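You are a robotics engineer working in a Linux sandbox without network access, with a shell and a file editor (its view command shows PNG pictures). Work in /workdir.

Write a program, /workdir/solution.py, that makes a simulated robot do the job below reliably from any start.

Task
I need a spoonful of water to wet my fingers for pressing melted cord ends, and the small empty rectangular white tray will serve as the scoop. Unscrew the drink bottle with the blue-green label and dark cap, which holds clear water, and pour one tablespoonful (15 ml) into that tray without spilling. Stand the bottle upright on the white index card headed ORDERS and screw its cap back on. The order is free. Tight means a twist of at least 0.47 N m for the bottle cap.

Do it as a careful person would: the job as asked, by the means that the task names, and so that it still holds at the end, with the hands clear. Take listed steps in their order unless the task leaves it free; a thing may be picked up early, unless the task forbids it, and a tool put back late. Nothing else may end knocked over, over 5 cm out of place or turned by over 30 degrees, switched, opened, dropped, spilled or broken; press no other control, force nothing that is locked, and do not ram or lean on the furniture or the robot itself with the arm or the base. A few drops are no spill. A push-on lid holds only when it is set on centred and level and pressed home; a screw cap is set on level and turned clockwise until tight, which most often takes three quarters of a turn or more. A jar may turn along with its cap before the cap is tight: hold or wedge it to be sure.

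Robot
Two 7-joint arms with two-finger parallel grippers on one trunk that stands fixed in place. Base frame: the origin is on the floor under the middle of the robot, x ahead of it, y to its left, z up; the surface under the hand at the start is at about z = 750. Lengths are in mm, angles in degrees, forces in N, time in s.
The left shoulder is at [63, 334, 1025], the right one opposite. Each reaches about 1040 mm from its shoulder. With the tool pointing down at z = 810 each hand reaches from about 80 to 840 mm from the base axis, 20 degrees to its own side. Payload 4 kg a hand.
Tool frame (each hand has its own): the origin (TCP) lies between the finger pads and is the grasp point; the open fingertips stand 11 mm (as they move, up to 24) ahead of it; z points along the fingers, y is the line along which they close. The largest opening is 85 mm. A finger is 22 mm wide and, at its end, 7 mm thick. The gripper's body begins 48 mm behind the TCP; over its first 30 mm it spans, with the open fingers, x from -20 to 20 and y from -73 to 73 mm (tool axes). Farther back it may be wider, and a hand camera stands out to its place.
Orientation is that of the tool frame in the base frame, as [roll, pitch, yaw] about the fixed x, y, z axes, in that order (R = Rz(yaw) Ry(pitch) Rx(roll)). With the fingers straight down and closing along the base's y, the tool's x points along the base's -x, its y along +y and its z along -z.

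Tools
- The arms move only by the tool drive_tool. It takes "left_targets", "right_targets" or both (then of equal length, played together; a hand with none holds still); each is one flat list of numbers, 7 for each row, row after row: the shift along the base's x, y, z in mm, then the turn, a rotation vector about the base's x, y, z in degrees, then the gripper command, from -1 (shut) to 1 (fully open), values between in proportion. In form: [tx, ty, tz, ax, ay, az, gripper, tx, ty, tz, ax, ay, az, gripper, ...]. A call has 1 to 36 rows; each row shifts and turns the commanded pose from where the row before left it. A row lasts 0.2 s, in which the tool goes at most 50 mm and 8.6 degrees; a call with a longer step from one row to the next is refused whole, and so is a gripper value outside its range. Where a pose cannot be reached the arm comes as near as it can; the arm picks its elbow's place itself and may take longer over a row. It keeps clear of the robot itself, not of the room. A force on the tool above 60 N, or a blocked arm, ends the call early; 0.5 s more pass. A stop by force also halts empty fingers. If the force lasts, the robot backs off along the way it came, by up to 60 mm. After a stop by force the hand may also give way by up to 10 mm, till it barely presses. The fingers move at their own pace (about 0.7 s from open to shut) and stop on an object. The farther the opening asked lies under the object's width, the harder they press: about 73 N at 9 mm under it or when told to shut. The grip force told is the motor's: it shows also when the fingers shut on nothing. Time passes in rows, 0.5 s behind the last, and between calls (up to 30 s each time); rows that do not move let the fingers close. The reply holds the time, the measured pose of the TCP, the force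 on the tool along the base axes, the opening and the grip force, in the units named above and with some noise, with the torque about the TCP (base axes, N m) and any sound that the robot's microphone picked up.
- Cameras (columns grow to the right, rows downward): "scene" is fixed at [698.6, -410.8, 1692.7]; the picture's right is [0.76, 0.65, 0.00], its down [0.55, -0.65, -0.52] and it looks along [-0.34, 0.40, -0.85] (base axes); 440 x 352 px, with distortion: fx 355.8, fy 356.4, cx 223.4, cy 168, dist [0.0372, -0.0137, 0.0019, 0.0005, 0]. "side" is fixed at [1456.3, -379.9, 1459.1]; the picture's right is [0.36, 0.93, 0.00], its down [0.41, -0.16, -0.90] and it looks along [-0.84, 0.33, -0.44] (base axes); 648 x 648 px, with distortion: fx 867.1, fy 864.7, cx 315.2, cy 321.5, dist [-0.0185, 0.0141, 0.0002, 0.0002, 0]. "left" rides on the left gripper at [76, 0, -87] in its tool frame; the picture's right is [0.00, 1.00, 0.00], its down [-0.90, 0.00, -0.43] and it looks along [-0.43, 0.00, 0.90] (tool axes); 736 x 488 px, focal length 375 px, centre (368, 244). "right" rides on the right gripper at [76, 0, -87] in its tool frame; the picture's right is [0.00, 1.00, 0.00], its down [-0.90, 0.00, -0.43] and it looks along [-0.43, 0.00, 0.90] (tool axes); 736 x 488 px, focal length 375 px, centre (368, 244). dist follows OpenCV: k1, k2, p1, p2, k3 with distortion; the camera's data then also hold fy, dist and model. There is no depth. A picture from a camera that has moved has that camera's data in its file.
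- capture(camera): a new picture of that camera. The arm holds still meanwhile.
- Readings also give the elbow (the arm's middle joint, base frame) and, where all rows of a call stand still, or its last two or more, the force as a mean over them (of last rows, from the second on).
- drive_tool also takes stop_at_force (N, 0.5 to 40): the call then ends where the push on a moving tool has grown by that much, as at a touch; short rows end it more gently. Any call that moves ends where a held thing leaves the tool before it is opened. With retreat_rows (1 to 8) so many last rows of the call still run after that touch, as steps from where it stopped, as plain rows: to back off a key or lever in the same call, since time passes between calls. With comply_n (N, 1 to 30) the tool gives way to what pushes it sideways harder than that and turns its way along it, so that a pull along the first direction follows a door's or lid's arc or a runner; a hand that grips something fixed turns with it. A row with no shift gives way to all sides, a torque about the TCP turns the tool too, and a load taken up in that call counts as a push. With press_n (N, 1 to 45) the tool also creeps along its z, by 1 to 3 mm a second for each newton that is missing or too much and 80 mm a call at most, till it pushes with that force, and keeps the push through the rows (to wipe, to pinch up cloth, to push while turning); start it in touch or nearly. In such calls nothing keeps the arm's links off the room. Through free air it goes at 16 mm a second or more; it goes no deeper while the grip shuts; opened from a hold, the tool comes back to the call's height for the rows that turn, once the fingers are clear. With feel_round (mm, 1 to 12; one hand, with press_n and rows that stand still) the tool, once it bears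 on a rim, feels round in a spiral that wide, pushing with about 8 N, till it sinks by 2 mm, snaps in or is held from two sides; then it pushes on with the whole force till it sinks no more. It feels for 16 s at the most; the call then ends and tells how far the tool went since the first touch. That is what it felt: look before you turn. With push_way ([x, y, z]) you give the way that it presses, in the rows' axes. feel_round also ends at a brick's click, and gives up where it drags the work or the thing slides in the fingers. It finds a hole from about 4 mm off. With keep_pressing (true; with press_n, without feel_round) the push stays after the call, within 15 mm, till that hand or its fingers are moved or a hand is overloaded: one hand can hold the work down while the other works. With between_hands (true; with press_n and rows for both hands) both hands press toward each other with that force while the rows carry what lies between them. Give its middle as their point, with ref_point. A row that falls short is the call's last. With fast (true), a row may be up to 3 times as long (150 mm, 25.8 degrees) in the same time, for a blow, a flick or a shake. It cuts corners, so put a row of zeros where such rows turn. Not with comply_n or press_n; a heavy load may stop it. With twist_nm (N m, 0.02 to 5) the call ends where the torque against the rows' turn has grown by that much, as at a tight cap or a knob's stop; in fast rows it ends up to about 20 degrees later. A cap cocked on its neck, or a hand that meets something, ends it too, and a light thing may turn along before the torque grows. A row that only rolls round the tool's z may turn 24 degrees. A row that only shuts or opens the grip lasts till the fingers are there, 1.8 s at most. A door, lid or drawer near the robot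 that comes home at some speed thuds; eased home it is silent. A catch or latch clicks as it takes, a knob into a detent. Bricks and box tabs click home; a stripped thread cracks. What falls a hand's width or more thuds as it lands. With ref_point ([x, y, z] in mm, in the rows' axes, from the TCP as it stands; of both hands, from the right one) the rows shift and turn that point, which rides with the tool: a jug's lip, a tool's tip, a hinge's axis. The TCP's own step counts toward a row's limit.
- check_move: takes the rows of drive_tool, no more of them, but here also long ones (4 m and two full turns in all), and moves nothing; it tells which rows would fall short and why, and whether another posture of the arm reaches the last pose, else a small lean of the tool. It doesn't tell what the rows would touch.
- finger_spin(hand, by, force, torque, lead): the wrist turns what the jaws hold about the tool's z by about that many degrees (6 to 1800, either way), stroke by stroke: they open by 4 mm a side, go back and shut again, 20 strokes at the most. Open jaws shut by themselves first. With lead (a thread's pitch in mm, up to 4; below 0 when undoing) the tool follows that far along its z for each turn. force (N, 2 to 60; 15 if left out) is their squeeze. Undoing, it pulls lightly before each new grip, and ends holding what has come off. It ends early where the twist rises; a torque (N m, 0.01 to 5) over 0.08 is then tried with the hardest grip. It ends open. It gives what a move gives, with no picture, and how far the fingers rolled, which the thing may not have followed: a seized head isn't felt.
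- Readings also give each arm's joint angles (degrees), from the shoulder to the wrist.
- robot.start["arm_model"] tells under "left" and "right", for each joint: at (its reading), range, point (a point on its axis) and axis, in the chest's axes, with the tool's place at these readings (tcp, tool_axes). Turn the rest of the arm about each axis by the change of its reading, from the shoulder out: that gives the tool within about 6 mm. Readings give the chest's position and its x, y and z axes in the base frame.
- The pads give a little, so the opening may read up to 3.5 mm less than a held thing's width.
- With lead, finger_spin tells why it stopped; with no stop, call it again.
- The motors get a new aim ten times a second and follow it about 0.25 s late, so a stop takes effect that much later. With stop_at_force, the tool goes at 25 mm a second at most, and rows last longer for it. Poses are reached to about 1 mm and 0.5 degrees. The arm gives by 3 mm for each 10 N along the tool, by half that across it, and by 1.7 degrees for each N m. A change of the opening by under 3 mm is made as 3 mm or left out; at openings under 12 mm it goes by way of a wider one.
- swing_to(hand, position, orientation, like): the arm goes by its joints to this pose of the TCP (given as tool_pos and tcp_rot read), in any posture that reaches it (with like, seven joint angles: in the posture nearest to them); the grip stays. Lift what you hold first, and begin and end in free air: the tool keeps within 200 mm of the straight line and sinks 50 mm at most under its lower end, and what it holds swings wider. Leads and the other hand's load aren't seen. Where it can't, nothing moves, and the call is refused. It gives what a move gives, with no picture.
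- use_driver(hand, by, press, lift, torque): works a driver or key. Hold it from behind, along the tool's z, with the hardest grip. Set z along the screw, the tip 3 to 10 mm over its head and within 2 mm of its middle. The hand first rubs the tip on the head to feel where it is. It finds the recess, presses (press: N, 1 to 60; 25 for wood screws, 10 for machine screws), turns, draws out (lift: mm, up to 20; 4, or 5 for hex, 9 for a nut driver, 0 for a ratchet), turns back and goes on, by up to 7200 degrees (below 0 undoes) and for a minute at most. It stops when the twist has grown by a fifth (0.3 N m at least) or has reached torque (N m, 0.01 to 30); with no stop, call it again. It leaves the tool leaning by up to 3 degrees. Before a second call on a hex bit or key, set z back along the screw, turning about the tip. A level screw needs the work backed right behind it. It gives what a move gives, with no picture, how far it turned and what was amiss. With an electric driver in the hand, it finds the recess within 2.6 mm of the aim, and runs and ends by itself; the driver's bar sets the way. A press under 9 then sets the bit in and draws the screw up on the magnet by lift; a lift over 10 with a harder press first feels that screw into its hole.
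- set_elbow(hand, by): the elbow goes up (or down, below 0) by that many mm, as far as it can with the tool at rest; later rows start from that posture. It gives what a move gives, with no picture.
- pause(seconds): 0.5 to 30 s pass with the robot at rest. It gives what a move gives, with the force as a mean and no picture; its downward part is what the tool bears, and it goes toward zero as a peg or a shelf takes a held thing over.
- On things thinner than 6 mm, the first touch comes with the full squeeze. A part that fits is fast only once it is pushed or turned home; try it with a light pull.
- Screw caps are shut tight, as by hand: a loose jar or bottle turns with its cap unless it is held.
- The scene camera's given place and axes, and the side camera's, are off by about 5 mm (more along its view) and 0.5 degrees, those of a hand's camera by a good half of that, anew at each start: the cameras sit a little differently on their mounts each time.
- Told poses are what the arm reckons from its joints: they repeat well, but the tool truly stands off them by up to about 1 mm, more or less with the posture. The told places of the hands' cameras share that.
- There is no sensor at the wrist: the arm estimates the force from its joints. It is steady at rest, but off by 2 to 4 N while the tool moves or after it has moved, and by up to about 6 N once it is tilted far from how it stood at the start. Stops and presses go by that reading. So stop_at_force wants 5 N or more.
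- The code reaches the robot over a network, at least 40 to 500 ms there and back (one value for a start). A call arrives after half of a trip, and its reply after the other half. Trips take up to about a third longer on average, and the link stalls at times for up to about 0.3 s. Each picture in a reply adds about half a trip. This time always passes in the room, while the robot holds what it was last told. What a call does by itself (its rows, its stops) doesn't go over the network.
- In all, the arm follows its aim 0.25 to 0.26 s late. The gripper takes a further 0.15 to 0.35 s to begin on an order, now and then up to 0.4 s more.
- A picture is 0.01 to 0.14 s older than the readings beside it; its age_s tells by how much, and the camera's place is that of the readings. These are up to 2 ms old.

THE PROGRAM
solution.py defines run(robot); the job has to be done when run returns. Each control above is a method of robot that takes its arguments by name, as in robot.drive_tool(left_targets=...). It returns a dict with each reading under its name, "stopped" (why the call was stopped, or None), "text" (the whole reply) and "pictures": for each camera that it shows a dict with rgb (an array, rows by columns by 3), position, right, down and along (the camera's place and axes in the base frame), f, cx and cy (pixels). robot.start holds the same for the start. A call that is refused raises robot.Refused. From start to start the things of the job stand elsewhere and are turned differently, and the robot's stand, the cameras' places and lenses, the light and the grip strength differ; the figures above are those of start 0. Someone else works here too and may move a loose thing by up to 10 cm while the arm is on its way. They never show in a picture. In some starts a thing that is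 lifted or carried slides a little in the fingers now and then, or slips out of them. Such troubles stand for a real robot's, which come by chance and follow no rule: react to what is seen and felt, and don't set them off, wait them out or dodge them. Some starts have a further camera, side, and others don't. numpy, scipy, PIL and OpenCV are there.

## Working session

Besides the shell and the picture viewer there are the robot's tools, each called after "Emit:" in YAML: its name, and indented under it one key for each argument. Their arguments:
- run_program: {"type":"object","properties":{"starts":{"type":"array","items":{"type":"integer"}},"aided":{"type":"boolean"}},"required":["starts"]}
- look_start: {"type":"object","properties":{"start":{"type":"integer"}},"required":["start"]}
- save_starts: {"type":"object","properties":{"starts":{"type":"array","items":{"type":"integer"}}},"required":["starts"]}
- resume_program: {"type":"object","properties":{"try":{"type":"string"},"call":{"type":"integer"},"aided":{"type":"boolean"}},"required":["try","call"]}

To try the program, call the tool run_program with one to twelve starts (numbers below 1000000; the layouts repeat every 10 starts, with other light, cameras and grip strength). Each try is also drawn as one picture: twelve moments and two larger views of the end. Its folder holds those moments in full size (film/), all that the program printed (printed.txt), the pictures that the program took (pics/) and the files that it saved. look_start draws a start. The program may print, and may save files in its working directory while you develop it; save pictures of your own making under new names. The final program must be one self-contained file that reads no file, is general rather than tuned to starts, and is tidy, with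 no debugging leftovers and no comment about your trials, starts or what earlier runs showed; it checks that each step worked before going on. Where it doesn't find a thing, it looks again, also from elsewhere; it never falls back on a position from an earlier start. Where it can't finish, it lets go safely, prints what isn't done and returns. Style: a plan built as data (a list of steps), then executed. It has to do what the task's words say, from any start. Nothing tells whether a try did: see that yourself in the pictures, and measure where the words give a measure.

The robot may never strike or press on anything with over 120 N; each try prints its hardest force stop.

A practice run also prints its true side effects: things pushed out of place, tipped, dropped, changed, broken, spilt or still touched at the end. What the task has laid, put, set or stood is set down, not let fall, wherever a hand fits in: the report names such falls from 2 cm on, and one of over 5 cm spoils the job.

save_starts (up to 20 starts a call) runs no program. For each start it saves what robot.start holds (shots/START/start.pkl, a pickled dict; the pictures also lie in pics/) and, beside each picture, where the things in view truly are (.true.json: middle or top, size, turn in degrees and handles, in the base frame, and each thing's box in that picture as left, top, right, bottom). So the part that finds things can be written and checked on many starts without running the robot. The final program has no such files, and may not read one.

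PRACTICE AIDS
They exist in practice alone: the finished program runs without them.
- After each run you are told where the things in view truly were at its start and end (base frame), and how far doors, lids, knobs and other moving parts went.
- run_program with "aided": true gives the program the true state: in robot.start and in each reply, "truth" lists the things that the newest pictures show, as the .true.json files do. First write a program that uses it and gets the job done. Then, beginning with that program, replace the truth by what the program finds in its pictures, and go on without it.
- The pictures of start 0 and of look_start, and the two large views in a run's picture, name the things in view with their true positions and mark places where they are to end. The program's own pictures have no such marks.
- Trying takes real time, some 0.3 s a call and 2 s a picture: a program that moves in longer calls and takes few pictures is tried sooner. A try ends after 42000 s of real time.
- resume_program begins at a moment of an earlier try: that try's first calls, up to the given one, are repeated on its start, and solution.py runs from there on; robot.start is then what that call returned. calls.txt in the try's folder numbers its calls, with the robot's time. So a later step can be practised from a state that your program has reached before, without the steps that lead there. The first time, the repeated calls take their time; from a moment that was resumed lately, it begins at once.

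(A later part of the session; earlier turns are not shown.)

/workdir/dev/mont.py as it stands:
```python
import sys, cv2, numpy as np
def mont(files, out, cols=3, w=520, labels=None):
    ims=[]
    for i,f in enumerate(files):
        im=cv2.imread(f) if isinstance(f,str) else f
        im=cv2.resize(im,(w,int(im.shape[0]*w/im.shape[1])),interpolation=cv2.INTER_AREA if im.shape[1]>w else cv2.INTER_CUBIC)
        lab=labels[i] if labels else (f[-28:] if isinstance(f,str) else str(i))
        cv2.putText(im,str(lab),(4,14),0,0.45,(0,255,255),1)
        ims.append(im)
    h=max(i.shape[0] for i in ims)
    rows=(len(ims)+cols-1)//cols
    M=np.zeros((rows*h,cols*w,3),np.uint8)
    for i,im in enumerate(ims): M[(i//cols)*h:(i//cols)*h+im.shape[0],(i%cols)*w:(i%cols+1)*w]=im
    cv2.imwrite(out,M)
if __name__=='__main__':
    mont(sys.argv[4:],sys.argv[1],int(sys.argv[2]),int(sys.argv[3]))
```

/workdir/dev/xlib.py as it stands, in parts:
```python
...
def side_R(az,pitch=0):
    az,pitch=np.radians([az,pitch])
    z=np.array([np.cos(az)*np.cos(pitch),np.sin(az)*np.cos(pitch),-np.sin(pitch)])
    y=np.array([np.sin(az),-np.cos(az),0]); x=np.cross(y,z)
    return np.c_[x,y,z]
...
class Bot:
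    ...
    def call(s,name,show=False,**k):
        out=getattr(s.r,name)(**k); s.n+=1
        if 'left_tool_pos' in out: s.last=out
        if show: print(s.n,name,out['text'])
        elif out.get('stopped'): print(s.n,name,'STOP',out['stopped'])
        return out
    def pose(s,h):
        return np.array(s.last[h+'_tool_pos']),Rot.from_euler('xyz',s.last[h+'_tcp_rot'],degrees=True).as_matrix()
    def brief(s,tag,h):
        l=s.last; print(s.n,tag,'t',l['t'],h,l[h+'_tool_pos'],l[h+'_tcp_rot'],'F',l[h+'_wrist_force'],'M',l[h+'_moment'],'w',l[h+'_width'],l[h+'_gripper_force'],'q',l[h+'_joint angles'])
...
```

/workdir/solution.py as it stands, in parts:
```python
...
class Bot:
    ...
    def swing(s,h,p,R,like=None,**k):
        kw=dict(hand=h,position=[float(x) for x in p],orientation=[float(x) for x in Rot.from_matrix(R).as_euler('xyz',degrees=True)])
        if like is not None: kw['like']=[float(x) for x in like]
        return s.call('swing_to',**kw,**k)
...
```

View /workdir/tmp/m.png

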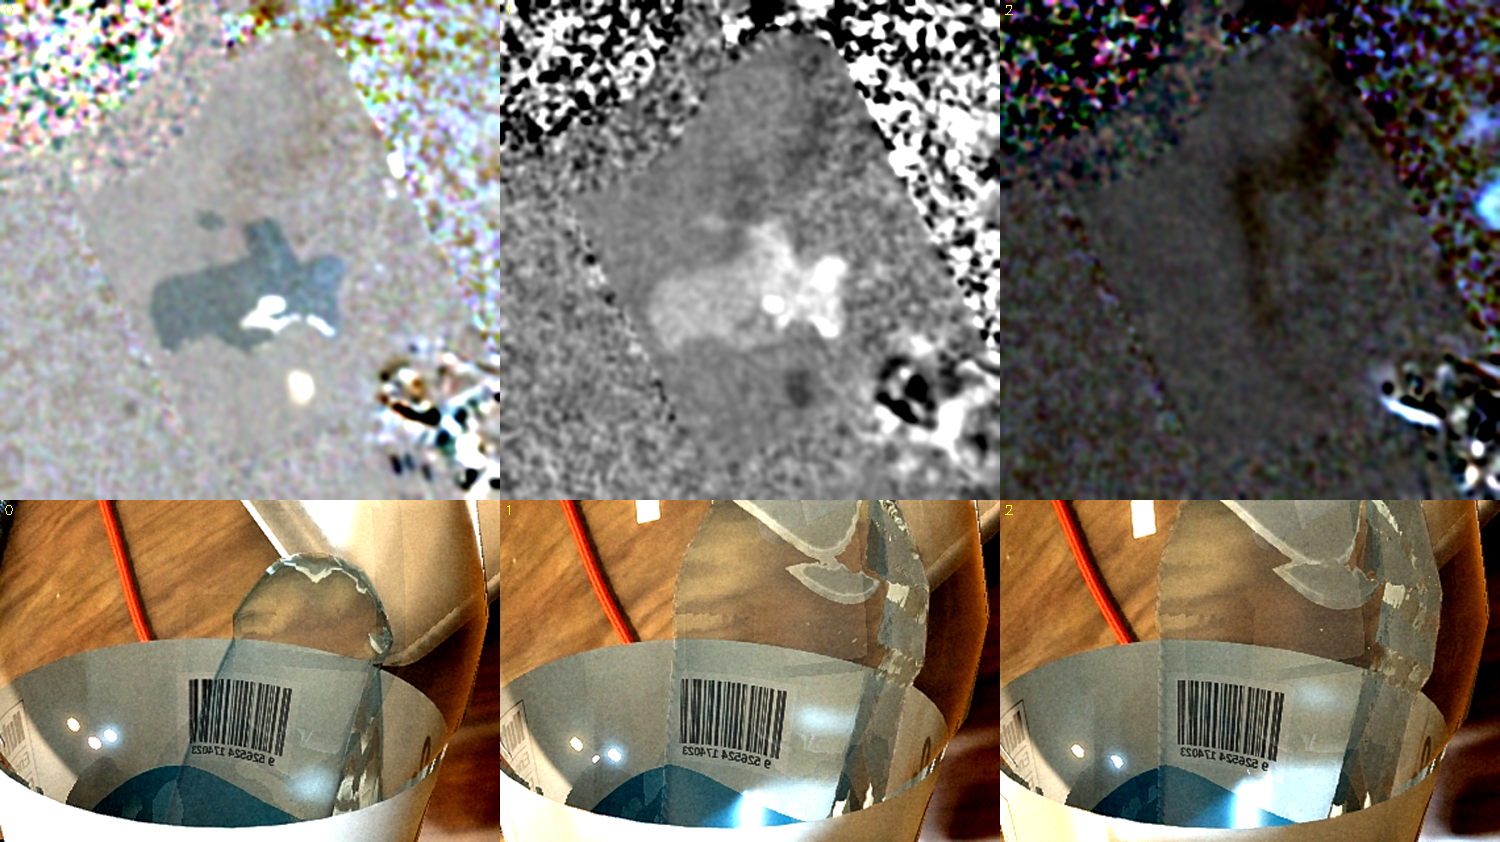

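```bash
cd /workdir
mkdir -p src; cat > src/10_head.py <<'E'
"""Pour a tablespoonful of water from the teal-labelled bottle into the white tray, screw the cap
back on and stand the bottle on the ORDERS card.

The left hand holds the bottle and pours in short sips. The right hand takes the cap off, keeps it,
and measures the puddle in the tray with its camera. Lengths are in mm and angles in degrees.
"""
import cv2
import numpy as np
from scipy import ndimage, optimize
from scipy.spatial.transform import Rotation

TABLE = 750.0
UP = np.array([0.0, 0.0, 1.0])
CAMERA_IN_TOOL = np.array([76.0, 0.0, -87.0])

BOTTLE_HEIGHT, BOTTLE_RADIUS, MOUTH_RADIUS = 204.0, 37.0, 17.0
LABEL_FOOT, LABEL_TOP, LABEL_RADIUS = 92.0, 140.0, 36.5
CAP_FOOT, CAP_TOP, CAP_RADIUS = 192.0, 207.0, 20.5
TRAY_SIZE, TRAY_HEIGHT, TRAY_CORNER = (120.0, 85.0), 18.0, 12.0
CARD_SIZE = (127.0, 76.0)


class Failed(Exception):
    """A step could not be done."""


# ---------------------------------------------------------------- geometry

def heading(azimuth):
    return np.array([np.cos(np.radians(azimuth)), np.sin(np.radians(azimuth)), 0.0])


def azimuth_of(vector):
    return np.degrees(np.arctan2(vector[1], vector[0]))


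def turn(rotation_vector):
    return cv2.Rodrigues(np.radians(np.asarray(rotation_vector, float)))[0]


def turn_between(start, end):
    return Rotation.from_matrix(end @ start.T).as_rotvec(degrees=True)


def tool_axes(azimuth, pitch):
    """Fingers pointing along azimuth, pitched down; at pitch 90 the camera lies toward azimuth."""
    z = heading(azimuth) * np.cos(np.radians(pitch)) - UP * np.sin(np.radians(pitch))
    y = heading(azimuth - 90)
    return np.column_stack([np.cross(y, z), y, z])


def at_height(xy, height):
    return np.array([xy[0], xy[1], TABLE + height])


def circle(radius, height, count=48):
    angle = np.linspace(0, 2 * np.pi, count, endpoint=False)
    return np.column_stack([radius * np.cos(angle), radius * np.sin(angle), np.full(count, height)])


def rounded_box(size, corner, height):
    points = []
    for k, (sx, sy) in enumerate(((1, 1), (-1, 1), (-1, -1), (1, -1))):
        middle = np.array([sx * (size[0] / 2 - corner), sy * (size[1] / 2 - corner), height])
        points += [middle + corner * heading(90 * k + a) for a in np.linspace(0, 90, 5)]
    return np.array(points)


def placed(points, place):
    """Points of a thing that stands on the table at place: x, y and perhaps a yaw."""
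    yaw = place[2] if len(place) > 2 else 0.0
    return points @ turn(UP * yaw).T + at_height(place, 0)


E
cat > src/20_see.py <<'E'
# ---------------------------------------------------------------- seeing

CAP_SHAPE = np.vstack([circle(CAP_RADIUS, CAP_FOOT), circle(CAP_RADIUS - 0.5, CAP_TOP)])
TRAY_SHAPE = rounded_box(TRAY_SIZE, TRAY_CORNER, TRAY_HEIGHT)
TRAY_BODY = np.vstack([TRAY_SHAPE, rounded_box(np.subtract(TRAY_SIZE, 6), TRAY_CORNER, 0)])
CARD_SHAPE = rounded_box(CARD_SIZE, 0.5, 1.0)


class View:
    """A picture of a hand camera, kept as log colours."""

    def __init__(self, picture):
        self.origin = np.array(picture["position"], float)
        self.axes = np.array([picture["right"], picture["down"], picture["along"]], float)
        self.focal = picture["f"]
        self.centre = np.array([picture["cx"], picture["cy"]], float)
        self.rgb = np.asarray(picture["rgb"], np.float32)
        self.log = np.log(cv2.GaussianBlur(self.rgb, (0, 0), 0.7) + 8)
        self.size = np.array(self.rgb.shape[1::-1])

    def project(self, points):
        local = (points - self.origin) @ self.axes.T
        return self.centre + self.focal * local[..., :2] / np.maximum(local[..., 2:], 1.0)

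    def shows(self, pixels, margin=2):
        return np.all((pixels >= margin) & (pixels < self.size - margin), axis=-1)

    def sample(self, pixels, image=None):
        image = self.log if image is None else image
        grid = np.asarray(pixels, np.float32).reshape(len(pixels), -1, 2)
        values = cv2.remap(image, grid, None, cv2.INTER_LINEAR, borderMode=cv2.BORDER_REPLICATE)
        return values.reshape(np.shape(pixels)[:-1] + image.shape[2:])

    def outline(self, points, count=96):
        """Evenly spaced pixels round the silhouette of a convex thing, and outward normals."""
        hull = cv2.convexHull(self.project(points).astype(np.float32))[:, 0].astype(float)
        sides = np.roll(hull, -1, axis=0) - hull
        lengths = np.linalg.norm(sides, axis=1)
        ends = np.cumsum(lengths)
        along = (np.arange(count) + 0.5) / count * ends[-1]
        k = np.searchsorted(ends, along)
        tangents = sides[k] / lengths[k, None]
        pixels = hull[k] + tangents * (along - ends[k] + lengths[k])[:, None]
        return pixels, np.column_stack([tangents[:, 1], -tangents[:, 0]])


def table_grid(low, high, step):
    xs, ys = np.arange(low[0], high[0], step), np.arange(low[1], high[1], step)
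    return np.stack(np.meshgrid(xs, ys, [TABLE], indexing="ij"), axis=-1)[:, :, 0]


def whiteness(log):
    return log[..., 2]


def blueness(log):
    return log[..., 2] - log[..., 0]


def tealness(log):
    return np.minimum(log[..., 1], log[..., 2]) - log[..., 0]


def fit_outline(view, shape, place, quality, reaches, step_needed):
    """Move place till the shape's silhouette lies on edges where quality falls outward.
    Returns the place and the share of the silhouette that has such an edge."""
    place = np.array(place, float)
    for reach in reaches:
        pixels, normals = view.outline(placed(shape, place))
        offsets = np.arange(-reach - 1.5, reach + 1.6, 0.5)
        profile = quality(view.sample(pixels[:, None] + normals[:, None] * offsets[:, None]))
        steps = profile[:, :-6] - profile[:, 6:]
        offsets = offsets[3:-3]
        best = np.argmax(steps * (1 - 0.3 * (offsets / reach) ** 2), axis=1)
        height = steps[np.arange(len(best)), best]
        peak = np.clip(steps - 0.6 * height[:, None], 0, None) * (abs(offsets - offsets[best, None]) <= 2)
        gaps = (peak @ offsets) / (peak.sum(axis=1) + 1e-9)
        usable = (height > step_needed) & view.shows(pixels)
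        if usable.sum() < 20:
            return place, 0.0
        extent = (view.project(placed(shape, place)) @ normals.T).max(axis=0)
        slopes = np.column_stack([(view.project(placed(shape, place + 0.2 * e)) @ normals.T).max(axis=0)
                                  - extent for e in np.eye(len(place))]) / 0.2
        if len(place) > 2:
            swung = placed(shape, place + [0, 0, 0.2])
            slopes[:, 2] = np.sum((view.outline(swung)[0] - pixels) * normals, axis=1) / 0.2
            slopes[:, 2] *= abs(slopes[:, 2]) < 4
        change = np.zeros(len(place))
        for scale in (reach, reach / 2, reach / 4, 0.7):
            weight = usable / np.sqrt(1 + ((gaps - slopes @ change) / scale) ** 2)
            change = np.linalg.lstsq(slopes * weight[:, None], gaps * weight, rcond=1e-3)[0]
        place += change
    return place, float(np.mean(usable & (abs(gaps - slopes @ change) < 1.5)))


def print_share(view, place):
    """The share of a white thing's face that is covered with dark print."""
    face = table_grid((-52, -31), (53, 32), 1.0) - UP * TABLE
    bright = view.sample(view.project(placed(face, place))).mean(axis=-1)
    return float(np.mean(ndimage.grey_closing(bright, size=9) - bright > 0.35))


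def fit_tray(view, guess):
    place, support = fit_outline(view, TRAY_BODY, guess, whiteness, (9, 6, 4, 3, 3), 0.12)
    return place, support * (print_share(view, place) < 0.015)


def fit_card(view, guess):
    place, support = fit_outline(view, CARD_SHAPE, guess, whiteness, (9, 6, 4, 3, 3), 0.12)
    return place, support * (print_share(view, place) > 0.015)


def white_patches(view):
    """Rough places of whitish patches on the table that have about a card's size."""
    step, low = 2.0, np.array([150.0, -700.0])
    pixels = view.project(table_grid(low, (800, 700), step) + UP * 8)
    log, seen = view.sample(pixels), view.shows(pixels)
    wood = np.median(log[seen], axis=0)
    patches = []
    for measure, levels in ((whiteness, np.arange(0.2, 1.5, 0.12)), (blueness, np.arange(0.2, 0.8, 0.08))):
        for level in levels:
            mask = ((measure(log - wood) > level) & (whiteness(log - wood) > -0.2) & seen).astype(np.uint8)
            mask = cv2.morphologyEx(mask, cv2.MORPH_CLOSE, np.ones((3, 3), np.uint8))
            for contour in cv2.findContours(mask, cv2.RETR_EXTERNAL, cv2.CHAIN_APPROX_SIMPLE)[0]:
                corners = cv2.boxPoints(cv2.minAreaRect(contour))[:, ::-1] * step + low
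                short, long = sorted(np.diff(corners[:3], axis=0), key=np.linalg.norm)
                if 100 < np.linalg.norm(long) < 150 and 60 < np.linalg.norm(short) < 110:
                    guess = np.append(corners.mean(axis=0), azimuth_of(long) % 180)
                    if all(np.abs(guess - other).max() > 3 for other in patches):
                        patches.append(guess)
    return patches


def find_flat(view, fit):
    """The best place for the tray or the card in a view, or None."""
    found = [fit(view, guess) for guess in white_patches(view)]
    place, support = max(found, key=lambda item: item[1], default=(None, 0))
    return place if support > 0.62 else None


def find_bottle(view):
    """The place of an upright bottle with a blue cap over a teal label, or None."""
    floor = table_grid((200, -600), (800, 600), 4.0)
    wood = np.median(view.sample(view.project(floor))[view.shows(view.project(floor))], axis=0)
    log = view.log - wood
    blue = np.clip((blueness(log) - 0.75) / 0.25, 0, 1)
    teal = np.clip((tealness(log) - 0.8) / 0.3, 0, 1)

    def share(image, offsets):
        total = 0
        for offset in offsets:
            pixels = view.project(floor + offset)
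            total = total + view.sample(pixels, image) * view.shows(pixels)
        return total / len(offsets)

    cap = share(blue, np.vstack([circle(16, CAP_TOP, 12), circle(8, CAP_TOP, 6)]))
    label = share(teal, circle(LABEL_RADIUS, LABEL_FOOT + 5, 24))
    score = (cap - 0.7 * share(blue, circle(26, CAP_TOP, 16))) * np.minimum(label / 0.15, 1)
    best = np.unravel_index(np.argmax(score), score.shape)
    if score[best] < 0.4:
        return None
    place, support = fit_outline(view, CAP_SHAPE, floor[best][:2], blueness, (8, 5, 3, 3), 0.1)
    return place if support > 0.4 else None


E
cat > dev/tp.py <<'E'
import pickle,json,glob,sys,time
exec(open('src/10_head.py').read()+open('src/20_see.py').read())
np.set_printoptions(precision=1,suppress=True,linewidth=200)
t0=time.time()
for s in range(20):
    d=pickle.load(open(f'shots/{s}/start.pkl','rb'))
    th={t['name']:t for t in json.load(open(f'shots/{s}/pics/000_left.true.json'))['things'][::-1] if 'size' in t and (t['name']!='bottle cap' or t['centre'][0]<700)}
    line=f'{s:2d}'
    for c in ('left','right'):
        v=View(d['pictures'][c]); line+=' |'
        for nm,f,sh in (('bead tray',lambda:find_flat(v,fit_tray),TRAY_SHAPE),('index card',lambda:find_flat(v,fit_card),CARD_SHAPE),('sports drink bottle',lambda:find_bottle(v),CAP_SHAPE)):
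            t=th[nm]; tp=np.array(t['centre'][:2]+[t['yaw']]); r=f()
            px=v.project(placed(sh,tp)); vis=np.mean(v.shows(px)&~((px[:,1]>300)&(abs(px[:,0]-368)>120)&(abs(px[:,0]-368)<130+1.3*(px[:,1]-270))))
            if r is None: line+=f' {"--%.1f"%vis:>11}'
            else:
                e=r[:2]-tp[:2]; line+=' %11s'%('%.0f,%.0f'%tuple(e)+(',%.0f'%((r[2]-tp[2]+90)%180-90) if len(r)>2 else ''))
    print(line)
print(time.time()-t0)
E
python3 dev/tp.py
```

```text
 0 |     -2,2,-1     -1,4,-0        -4,1 |     -3,2,-0       --0.0       --0.0
 1 |      2,7,-0       --1.0        -3,5 |       --0.5       --0.2       -6,-9
 2 |       --1.0       --1.0        -7,1 |     0,-1,-0       --0.5       --1.0
 3 |       --0.2     3,-3,-1        -2,1 |       --0.4       --0.5       --1.0
 4 |      7,-1,0      5,-0,1       --1.0 |     1,-3,-1      0,-2,0       --0.2
 5 |     -0,-7,1     -2,-1,1       -0,-5 |      0,-0,1       --0.0       --0.3
 6 |       --0.0       --0.5       --0.0 |       --0.6     -3,6,-0       --1.0
 7 |      2,1,-0       --1.0        -2,2 |       --1.0       --0.2       --0.0
 8 |      2,2,-0       --1.0       --0.0 |    -6,-3,-1     -2,-4,0       --0.6
 9 |      0,2,-1       --0.5        -1,0 |      0,-1,0     -0,-1,1       --0.4
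10 |     0,-6,-0     -1,1,-0       --0.3 |      1,1,-0       --0.0       --0.9
11 |       --0.6       --1.0       --0.4 |       --0.5       --0.5       --1.0
12 |       --0.5      -5,1,0       -4,-1 |      -0,4,0       0,4,1       --0.3
13 |       --0.0    -0,-4,-0       -2,-2 |       --0.4       --0.5       --1.0
14 |       --1.0      -0,2,1       --0.0 |    -1,-2,-1     -1,-2,0       --0.4
15 |     1,-3,-1       --1.0       --0.6 |      -0,1,0       --0.5       --1.0
16 |       5,3,1     3,-0,-0       --0.3 |       --0.5    -4,-3,-1       --0.3
17 |       --0.2       2,5,1       --0.5 |      2,0,-0       --0.2       --0.0
18 |       --0.2       --1.0       -4,-2 |      1,1,-1      3,-1,0       --1.0
19 |     0,-4,-1       --0.5       -3,-2 |     0,-4,-0     0,-2,-0       --0.3
15.558222770690918
```

```bash
cd /workdir; cat > dev/tp2.py <<'E'
import pickle,json,glob,sys,time
exec(open('src/10_head.py').read()+open('src/20_see.py').read())
sys.path.insert(0,'dev')
from mont import mont
np.set_printoptions(precision=2,suppress=True,linewidth=200)
ims=[]
for s,c,nm in [(1,'left','index card'),(2,'left','bead tray'),(7,'left','index card'),(7,'right','bead tray'),(14,'left','bead tray'),(2,'right','bottle cap'),(3,'right','bottle cap'),(1,'right','bottle cap')]:
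    d=pickle.load(open(f'shots/{s}/start.pkl','rb'))
    th={t['name']:t for t in json.load(open(f'shots/{s}/pics/000_left.true.json'))['things'][::-1] if 'size' in t and (t['name']!='bottle cap' or t['centre'][0]<700)}
    v=View(d['pictures'][c]); t=th[nm]; tp=np.array(t['centre'][:2]+[t['yaw']])
    sh={'index card':CARD_SHAPE,'bead tray':TRAY_BODY,'bottle cap':CAP_SHAPE}[nm]
    px,_=v.outline(placed(sh,tp))
    if nm!='bottle cap':
        print(s,c,nm,tp,[(g,fit_outline(v,sh,g,whiteness,(9,6,4,3,3),0.12)[1],round(print_share(v,g),3)) for g in white_patches(v) if np.linalg.norm(g[:2]-tp[:2])<40][:2])
    else:
        fl=v.project(table_grid((200,-600),(800,600),4.)); wood=np.median(v.sample(fl)[v.shows(fl)],axis=0)
        print(s,wood,blueness(v.sample(v.project(placed(circle(12,207,6),tp)))-wood), tealness(v.sample(v.project(placed(circle(36.5,97,12),tp)))-wood))
    cx,cy=px.mean(0).astype(int); x0,y0=np.clip(cx-110,0,736-220),np.clip(cy-110,0,488-220)
    im=cv2.resize(d['pictures'][c]['rgb'][y0:y0+220,x0:x0+220,::-1],None,fx=2,fy=2)
    for p in px: cv2.circle(im,tuple(((p-[x0,y0]+0.25)*2).astype(int)),1,(0,0,255),-1)
    if nm=='bottle cap':
        for h in (92,140):
            for p in v.project(placed(circle(36.5,h),tp)): cv2.circle(im,tuple(((p-[x0,y0]+0.25)*2).astype(int)),1,(0,255,0),-1)
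    ims.append(im)
mont(ims,'tmp/m.png',4,400)
E
python3 dev/tp2.py
```

```text
1 left index card [ 452.  343. -115.] [(array([466.6 , 337.2 ,  63.43]), 0.84375, 0.015)]
2 left bead tray [423. -96.  31.] [(array([ 419.24, -101.06,   30.96]), 0.9479166666666666, 0.004), (array([ 414.15, -102.09,   32.47]), 0.9479166666666666, 0.0)]
7 left index card [ 415.  443. -132.] []
7 right bead tray [378.  26. 139.] [(array([379.95,  26.8 , 138.81]), 0.6041666666666666, 0.0), (array([374.46,  21.26, 138.37]), 0.6041666666666666, 0.0)]
14 left bead tray [ 515. -226.  -42.] [(array([ 520.07, -228.47,  137.64]), 0.78125, 0.0), (array([ 512.42, -228.59,  138.18]), 0.78125, 0.019)]
2 [5.02 4.67 4.28] [0.9  0.92 0.91 0.87 0.85 0.86] [0.32 0.42 0.14 0.17 0.28 0.39 0.43 0.4  0.08 0.11 0.24 0.27]
3 [4.88 4.61 4.26] [0.77 0.83 0.84 0.82 0.78 0.76] [0.37 0.4  0.51 0.22 0.08 0.13 0.71 0.33 0.11 0.02 0.15 0.26]
1 [4.93 4.69 4.35] [0.86 0.59 0.24 0.93 0.9  0.88] [0.02 0.01 0.31 0.25 0.15 0.15 0.08 0.16 0.2  0.36 1.13 0.21]
```

View /workdir/tmp/m.png

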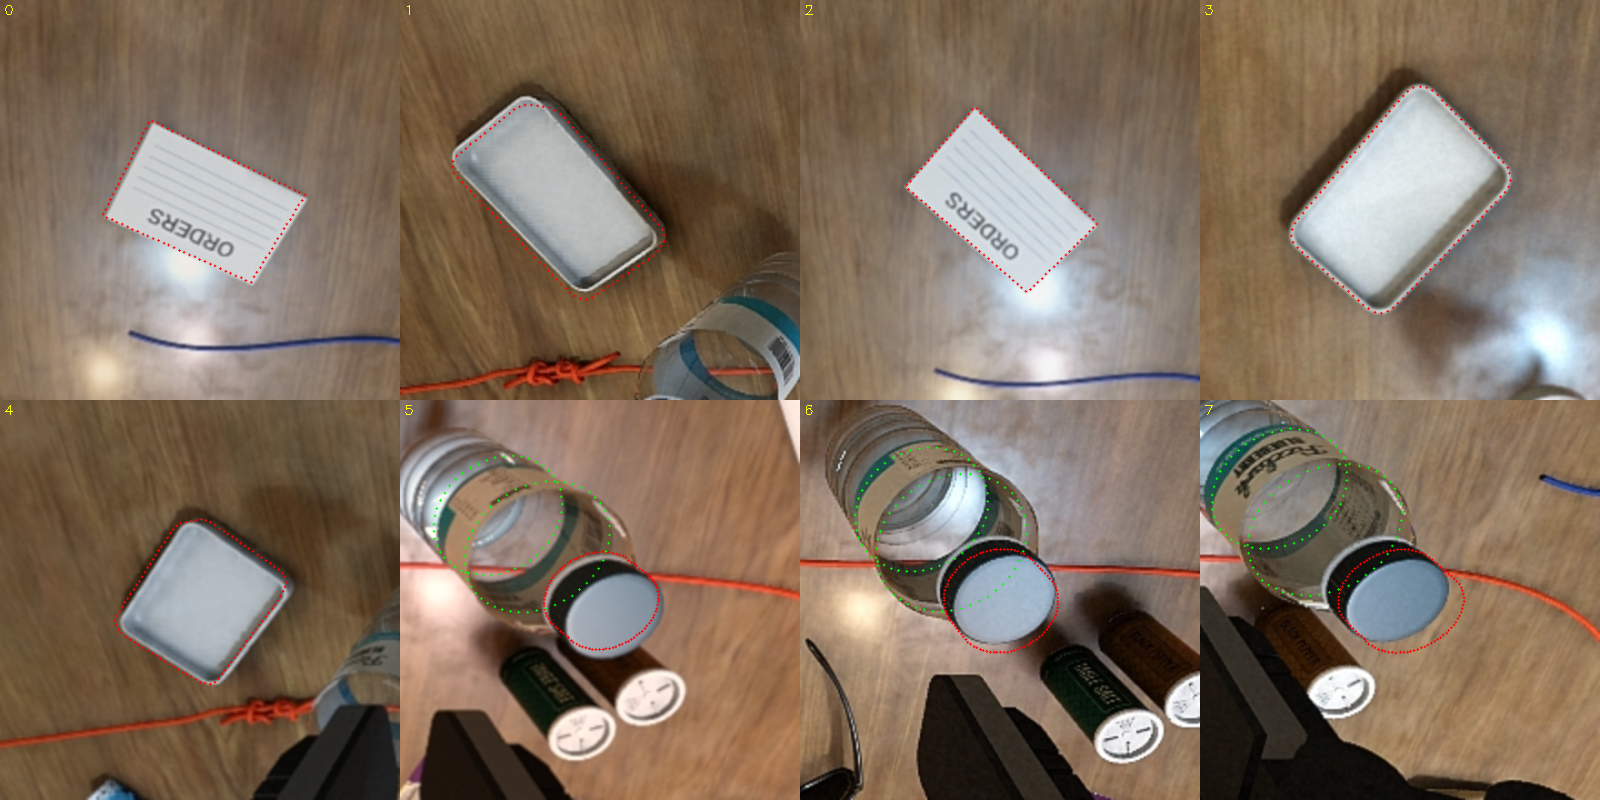

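```bash
cd /workdir
cat > dev/e4.py <<'E'
def both(b,pl,azl,pr,azr,n):
    rows={}
    for h,p,az in (('left',pl,azl),('right',pr,azr)):
        p0,R0=b.pose(h); a=Rot.from_matrix(side_R(az,90)@R0.T).as_rotvec(degrees=True)
        rows[h+'_targets']=[float(x) for x in list((np.array(p)-p0)/n)+list(a/n)+[1]]*n+[0,0,0,0,0,0,1]
    b.call('drive_tool',**rows)
    for h in ('left','right'): b.brief('sv',h); b.cap(h,'sv')
@guarded
def run(b):
    for c in ('left','right'):
        p=dict(b.last['pictures'][c]); p.update(tag='start',n=0,cam=c,read={k:v for k,v in b.last.items() if k not in('pictures','text')}); b.log.append(p)
    both(b,(330,250,1170),180,(330,-130,1170),180,6)
    both(b,(420,250,1080),270,(420,-130,1080),90,11)
    both(b,(480,250,1150),360,(480,-130,1150),0,11)
E
cat dev/xlib.py dev/e4.py | sed 's/b.brief(.sv.,h); //' > solution.py
```

```text
(no output)
```

Emit:
run_program:
  starts: [21,22,23,24,26,27]
  aided: true

```text
start 21: the program ran to its end; ended at 9 s after 9 calls; force stops 0; side effects: none; picture: runs/006_start21/film.png
truly, at the start (base frame, mm): sports drink bottle middle [520.0, 50.0, 852.0], turned -57.0 degrees; bead tray middle [332.0, -115.0, 759.0], turned 159.0 degrees; index card middle [452.0, 343.0, 751.0], turned -115.0 degrees; bottle cap middle [520.0, 50.0, 950.0], turned -57.0 degrees; shaker lid middle [676.0, 136.0, 831.0], turned -52.0 degrees; pepper dial middle [676.0, 136.0, 830.0], turned to 90.0 degrees (shut 0.0, open 90.0)
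truly, at the end (base frame, mm): sports drink bottle middle [520.0, 50.0, 852.0], turned -57.0 degrees; bead tray middle [332.0, -115.0, 759.0], turned 159.0 degrees; index card middle [452.0, 343.0, 751.0], turned -115.0 degrees; bottle cap middle [520.0, 50.0, 950.0], turned -57.0 degrees; shaker lid middle [676.0, 136.0, 831.0], turned -52.0 degrees; pepper dial middle [676.0, 136.0, 830.0], turned to 90.0 degrees (shut 0.0, open 90.0); shaker lid middle [706.0, 98.0, 831.0], turned -70.0 degrees; salt dial middle [707.0, 98.0, 830.0], turned to 0.0 degrees (shut 0.0, open 90.0); pepper shaker middle [676.0, 136.0, 791.0], turned -52.0 degrees; paracord offcut middle [566.0, 426.0, 752.0]
truly, parts that move: pepper dial turns from 0 (shut) to 90 (open) degrees: 90 at the start, 90 to 90 on the way, 90 at the end; salt dial turns from 0 (shut) to 90 (open) degrees: 0 at the start, 0 to 0 on the way, 0 at the end

start 22: the program ran to its end; ended at 8 s after 9 calls; force stops 0; side effects: none; picture: runs/006_start22/film.png
truly, at the start (base frame, mm): sports drink bottle middle [501.0, 56.0, 852.0], turned 73.0 degrees; bead tray middle [423.0, -96.0, 759.0], turned 31.0 degrees; index card middle [416.0, 293.0, 751.0], turned -145.0 degrees; bottle cap middle [501.0, 56.0, 950.0], turned 73.0 degrees; shaker lid middle [627.0, 185.0, 831.0], turned -52.0 degrees; pepper dial middle [626.0, 186.0, 830.0], turned to 90.0 degrees (shut 0.0, open 90.0); shaker lid middle [656.0, 148.0, 831.0], turned -70.0 degrees; salt dial middle [657.0, 148.0, 830.0], turned to 0.0 degrees (shut 0.0, open 90.0); paracord offcut middle [516.0, 476.0, 752.0]; pepper shaker middle [627.0, 185.0, 791.0], turned -52.0 degrees; salt shaker middle [656.0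, 148.0, 791.0], turned -70.0 degrees; paracord middle [580.0, 103.0, 753.0]; right sunglasses arm middle [711.0, -144.0, 773.0], turned to 0.0 degrees (shut 0.0, open 90.0); bottle cap middle [852.0, -140.0, 950.0], turned -80.0 degrees; left sunglasses arm middle [696.0, -24.0, 773.0], turned to -0.0 degrees (shut 0.0, open 82.0)
truly, at the end (base frame, mm): sports drink bottle middle [501.0, 56.0, 852.0], turned 73.0 degrees; bead tray middle [423.0, -96.0, 759.0], turned 31.0 degrees; index card middle [416.0, 293.0, 751.0], turned -145.0 degrees; bottle cap middle [501.0, 56.0, 950.0], turned 73.0 degrees; shaker lid middle [627.0, 185.0, 831.0], turned -52.0 degrees; pepper dial middle [626.0, 186.0, 830.0], turned to 90.0 degrees (shut 0.0, open 90.0); shaker lid middle [656.0, 148.0, 831.0], turned -70.0 degrees; salt dial middle [657.0, 148.0, 830.0], turned to 0.0 degrees (shut 0.0, open 90.0); pepper shaker middle [627.0, 185.0, 791.0], turned -52.0 degrees; salt shaker middle [656.0, 148.0, 791.0], turned -70.0 degrees; bottle cap middle [852.0, -140.0, 950.0], turned -80.0 degrees; paracord middle [580.0, 103.0, 753.0]; right sunglasses arm middle [711.0, -144.0, 773.0], turned to 0.0 degrees (shut 0.0, open 90.0); left sunglasses arm middle [696.0, -24.0, 773.0], turned to -0.0 degrees (shut 0.0, open 82.0)
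truly, parts that move: pepper dial turns from 0 (shut) to 90 (open) degrees: 90 at the start, 90 to 90 on the way, 90 at the end; salt dial turns from 0 (shut) to 90 (open) degrees: 0 at the start, 0 to 0 on the way, 0 at the end; right sunglasses arm turns from 0 (shut) to 90 (open) degrees: 0 at the start, 0 to 0 on the way, 0 at the end; left sunglasses arm turns from 0 (shut) to 82 (open) degrees: -0 at the start, -0 to -0 on the way, -0 at the end

start 23: the program ran to its end; ended at 10 s after 9 calls; force stops 0; side effects: none; picture: runs/006_start23/film.png
truly, at the start (base frame, mm): sports drink bottle middle [490.0, -19.0, 852.0], turned 40.0 degrees; bead tray middle [295.0, -270.0, 759.0], turned 64.0 degrees; index card middle [370.0, 280.0, 751.0], turned -89.0 degrees; bottle cap middle [490.0, -19.0, 950.0], turned 40.0 degrees; shaker lid middle [626.0, 186.0, 831.0], turned -52.0 degrees; pepper dial middle [626.0, 186.0, 830.0], turned to 90.0 degrees (shut 0.0, open 90.0); shaker lid middle [656.0, 148.0, 831.0], turned -70.0 degrees; salt dial middle [657.0, 148.0, 830.0], turned to 0.0 degrees (shut 0.0, open 90.0); pepper shaker middle [626.0, 186.0, 791.0], turned -52.0 degrees; paracord middle [580.0, 103.0, 753.0]; salt shaker middle [656.0, 148.0, 791.0], turned -70.0 degrees; left sunglasses arm middle [696.0, -23.0, 773.0], turned to -0.0 degrees (shut 0.0, open 82.0)
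truly, at the end (base frame, mm): sports drink bottle middle [490.0, -19.0, 852.0], turned 40.0 degrees; bead tray middle [295.0, -270.0, 759.0], turned 64.0 degrees; index card middle [370.0, 280.0, 751.0], turned -89.0 degrees; bottle cap middle [490.0, -19.0, 950.0], turned 40.0 degrees; shaker lid middle [626.0, 186.0, 831.0], turned -52.0 degrees; pepper dial middle [626.0, 186.0, 830.0], turned to 90.0 degrees (shut 0.0, open 90.0); shaker lid middle [656.0, 148.0, 831.0], turned -70.0 degrees; salt dial middle [657.0, 148.0, 830.0], turned to 0.0 degrees (shut 0.0, open 90.0); pepper shaker middle [626.0, 186.0, 791.0], turned -52.0 degrees; salt shaker middle [656.0, 148.0, 791.0], turned -70.0 degrees; bottle cap middle [852.0, -139.0, 950.0], turned -80.0 degrees; paracord middle [580.0, 103.0, 753.0]; right sunglasses arm middle [711.0, -144.0, 773.0], turned to 0.0 degrees (shut 0.0, open 90.0); left sunglasses arm middle [696.0, -23.0, 773.0], turned to -0.0 degrees (shut 0.0, open 82.0)
truly, parts that move: pepper dial turns from 0 (shut) to 90 (open) degrees: 90 at the start, 90 to 90 on the way, 90 at the end; salt dial turns from 0 (shut) to 90 (open) degrees: 0 at the start, 0 to 0 on the way, 0 at the end; left sunglasses arm turns from 0 (shut) to 82 (open) degrees: -0 at the start, -0 to -0 on the way, -0 at the end; right sunglasses arm turns from 0 (shut) to 90 (open) degrees: 0 at the start, 0 to 0 on the way, 0 at the end

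start 24: the program ran to its end; ended at 11 s after 9 calls; force stops 0; side effects: none; picture: runs/006_start24/film.png
truly, at the start (base frame, mm): sports drink bottle middle [532.0, -56.0, 852.0], turned -63.0 degrees; bead tray middle [515.0, -226.0, 759.0], turned -42.0 degrees; index card middle [367.0, 30.0, 751.0], turned -113.0 degrees; bottle cap middle [532.0, -56.0, 950.0], turned -63.0 degrees; shaker lid middle [676.0, 136.0, 831.0], turned -52.0 degrees; pepper dial middle [676.0, 136.0, 830.0], turned to 90.0 degrees (shut 0.0, open 90.0); shaker lid middle [706.0, 98.0, 831.0], turned -70.0 degrees; salt dial middle [707.0, 98.0, 830.0], turned to 0.0 degrees (shut 0.0, open 90.0); pepper shaker middle [676.0, 136.0, 791.0], turned -52.0 degrees; paracord middle [630.0, 53.0, 753.0]; salt shaker middle [706.0, 98.0, 791.0], turned -70.0 degrees
truly, at the end (base frame, mm): sports drink bottle middle [532.0, -56.0, 852.0], turned -63.0 degrees; bead tray middle [515.0, -226.0, 759.0], turned -42.0 degrees; index card middle [367.0, 30.0, 751.0], turned -113.0 degrees; bottle cap middle [532.0, -56.0, 950.0], turned -63.0 degrees; shaker lid middle [676.0, 136.0, 831.0], turned -52.0 degrees; pepper dial middle [676.0, 136.0, 830.0], turned to 90.0 degrees (shut 0.0, open 90.0); shaker lid middle [706.0, 98.0, 831.0], turned -70.0 degrees; salt dial middle [707.0, 98.0, 830.0], turned to 0.0 degrees (shut 0.0, open 90.0); pepper shaker middle [676.0, 136.0, 791.0], turned -52.0 degrees; paracord offcut middle [566.0, 426.0, 752.0]
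truly, parts that move: pepper dial turns from 0 (shut) to 90 (open) degrees: 90 at the start, 90 to 90 on the way, 90 at the end; salt dial turns from 0 (shut) to 90 (open) degrees: 0 at the start, 0 to 0 on the way, 0 at the end

start 26: the program crashed; ended at 5 s after 7 calls; force stops 0; side effects: none; picture: runs/006_start26/film.png
truly, at the start (base frame, mm): sports drink bottle middle [496.0, 129.0, 852.0], turned 72.0 degrees; bead tray middle [282.0, -16.0, 759.0], turned 3.0 degrees; index card middle [310.0, 253.0, 751.0], turned -27.0 degrees; bottle cap middle [496.0, 129.0, 950.0], turned 72.0 degrees; paracord offcut middle [516.0, 476.0, 752.0]; shaker lid middle [627.0, 185.0, 831.0], turned -52.0 degrees; pepper dial middle [626.0, 186.0, 830.0], turned to 90.0 degrees (shut 0.0, open 90.0); shaker lid middle [656.0, 148.0, 831.0], turned -70.0 degrees; pepper shaker middle [627.0, 185.0, 791.0], turned -52.0 degrees; salt dial middle [657.0, 148.0, 830.0], turned to 0.0 degrees (shut 0.0, open 90.0); salt shaker middle [656.0, 148.0, 791.0], turned -70.0 degrees; green plunger middle [645.0, 612.0, 756.0], slid to -0.0 (shut 0.0, open 4.0); cord lock middle [655.0, 608.0, 756.0], turned -115.0 degrees; left sunglasses arm middle [696.0, -24.0, 773.0], turned to -0.0 degrees (shut 0.0, open 82.0); paracord middle [580.0, 103.0, 753.0]; right sunglasses arm middle [711.0, -144.0, 773.0], turned to 0.0 degrees (shut 0.0, open 90.0)
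truly, at the end (base frame, mm): sports drink bottle middle [496.0, 129.0, 852.0], turned 72.0 degrees; bead tray middle [282.0, -16.0, 759.0], turned 3.0 degrees; index card middle [310.0, 253.0, 751.0], turned -27.0 degrees; bottle cap middle [496.0, 129.0, 950.0], turned 72.0 degrees; shaker lid middle [627.0, 185.0, 831.0], turned -52.0 degrees; pepper dial middle [626.0, 186.0, 830.0], turned to 90.0 degrees (shut 0.0, open 90.0); shaker lid middle [656.0, 148.0, 831.0], turned -70.0 degrees; salt dial middle [657.0, 148.0, 830.0], turned to 0.0 degrees (shut 0.0, open 90.0); pepper shaker middle [627.0, 185.0, 791.0], turned -52.0 degrees; paracord middle [580.0, 103.0, 753.0]; salt shaker middle [656.0, 148.0, 791.0], turned -70.0 degrees
truly, parts that move: pepper dial turns from 0 (shut) to 90 (open) degrees: 90 at the start, 90 to 90 on the way, 90 at the end; salt dial turns from 0 (shut) to 90 (open) degrees: 0 at the start, 0 to 0 on the way, 0 at the end; green plunger slides from 0 (shut) to 4 (open) mm: -0 at the start, -0 to -0 on the way, -0 at the end; left sunglasses arm turns from 0 (shut) to 82 (open) degrees: -0 at the start, -0 to -0 on the way, -0 at the end; right sunglasses arm turns from 0 (shut) to 90 (open) degrees: 0 at the start, 0 to 0 on the way, 0 at the end
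Traceback (most recent call last):
  File "solution.py", line 50, in run
    try: f(b)
         ~^^^
  File "solution.py", line 66, in run
    both(b,(480,250,1150),360,(480,-130,1150),0,11)
    ~~~~^^^^^^^^^^^^^^^^^^^^^^^^^^^^^^^^^^^^^^^^^^^
  File "solution.py", line 58, in both
    b.call('drive_tool',**rows)
    ~~~~~~^^^^^^^^^^^^^^^^^^^^^
  File "solution.py", line 15, in call
    out=getattr(s.r,name)(**k); s.n+=1
Refused: row 1 steps farther than a row can; nothing moved

start 27: the program crashed; ended at 8 s after 7 calls; force stops 0; side effects: none; picture: runs/006_start27/film.png
truly, at the start (base frame, mm): sports drink bottle middle [540.0, 141.0, 852.0], turned 52.0 degrees; bead tray middle [378.0, 26.0, 759.0], turned 139.0 degrees; index card middle [415.0, 443.0, 751.0], turned -133.0 degrees; bottle cap middle [540.0, 141.0, 950.0], turned 52.0 degrees; paracord middle [630.0, 153.0, 753.0]; paracord offcut middle [566.0, 526.0, 752.0]
truly, at the end (base frame, mm): sports drink bottle middle [540.0, 141.0, 852.0], turned 52.0 degrees; bead tray middle [378.0, 26.0, 759.0], turned 139.0 degrees; index card middle [415.0, 443.0, 751.0], turned -133.0 degrees; bottle cap middle [540.0, 141.0, 950.0], turned 52.0 degrees; shaker lid middle [677.0, 235.0, 831.0], turned -52.0 degrees; pepper dial middle [676.0, 236.0, 830.0], turned to 90.0 degrees (shut 0.0, open 90.0); shaker lid middle [706.0, 198.0, 831.0], turned -70.0 degrees; salt dial middle [707.0, 198.0, 830.0], turned to 0.0 degrees (shut 0.0, open 90.0); pepper shaker middle [677.0, 235.0, 791.0], turned -52.0 degrees
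truly, parts that move: pepper dial turns from 0 (shut) to 90 (open) degrees: 90 at the start, 90 to 90 on the way, 90 at the end; salt dial turns from 0 (shut) to 90 (open) degrees: 0 at the start, 0 to 0 on the way, 0 at the end
Traceback (most recent call last):
  File "solution.py", line 50, in run
    try: f(b)
         ~^^^
  File "solution.py", line 66, in run
    both(b,(480,250,1150),360,(480,-130,1150),0,11)
    ~~~~^^^^^^^^^^^^^^^^^^^^^^^^^^^^^^^^^^^^^^^^^^^
  File "solution.py", line 58, in both
    b.call('drive_tool',**rows)
    ~~~~~~^^^^^^^^^^^^^^^^^^^^^
  File "solution.py", line 15, in call
    out=getattr(s.r,name)(**k); s.n+=1
Refused: row 1 steps farther than a row can; nothing moved
```

```bash
cd /workdir; ls runs
```

```text
002_start0
003_start0
004_start0
005_start0
006_start21
006_start22
006_start23
006_start24
006_start26
006_start27
```

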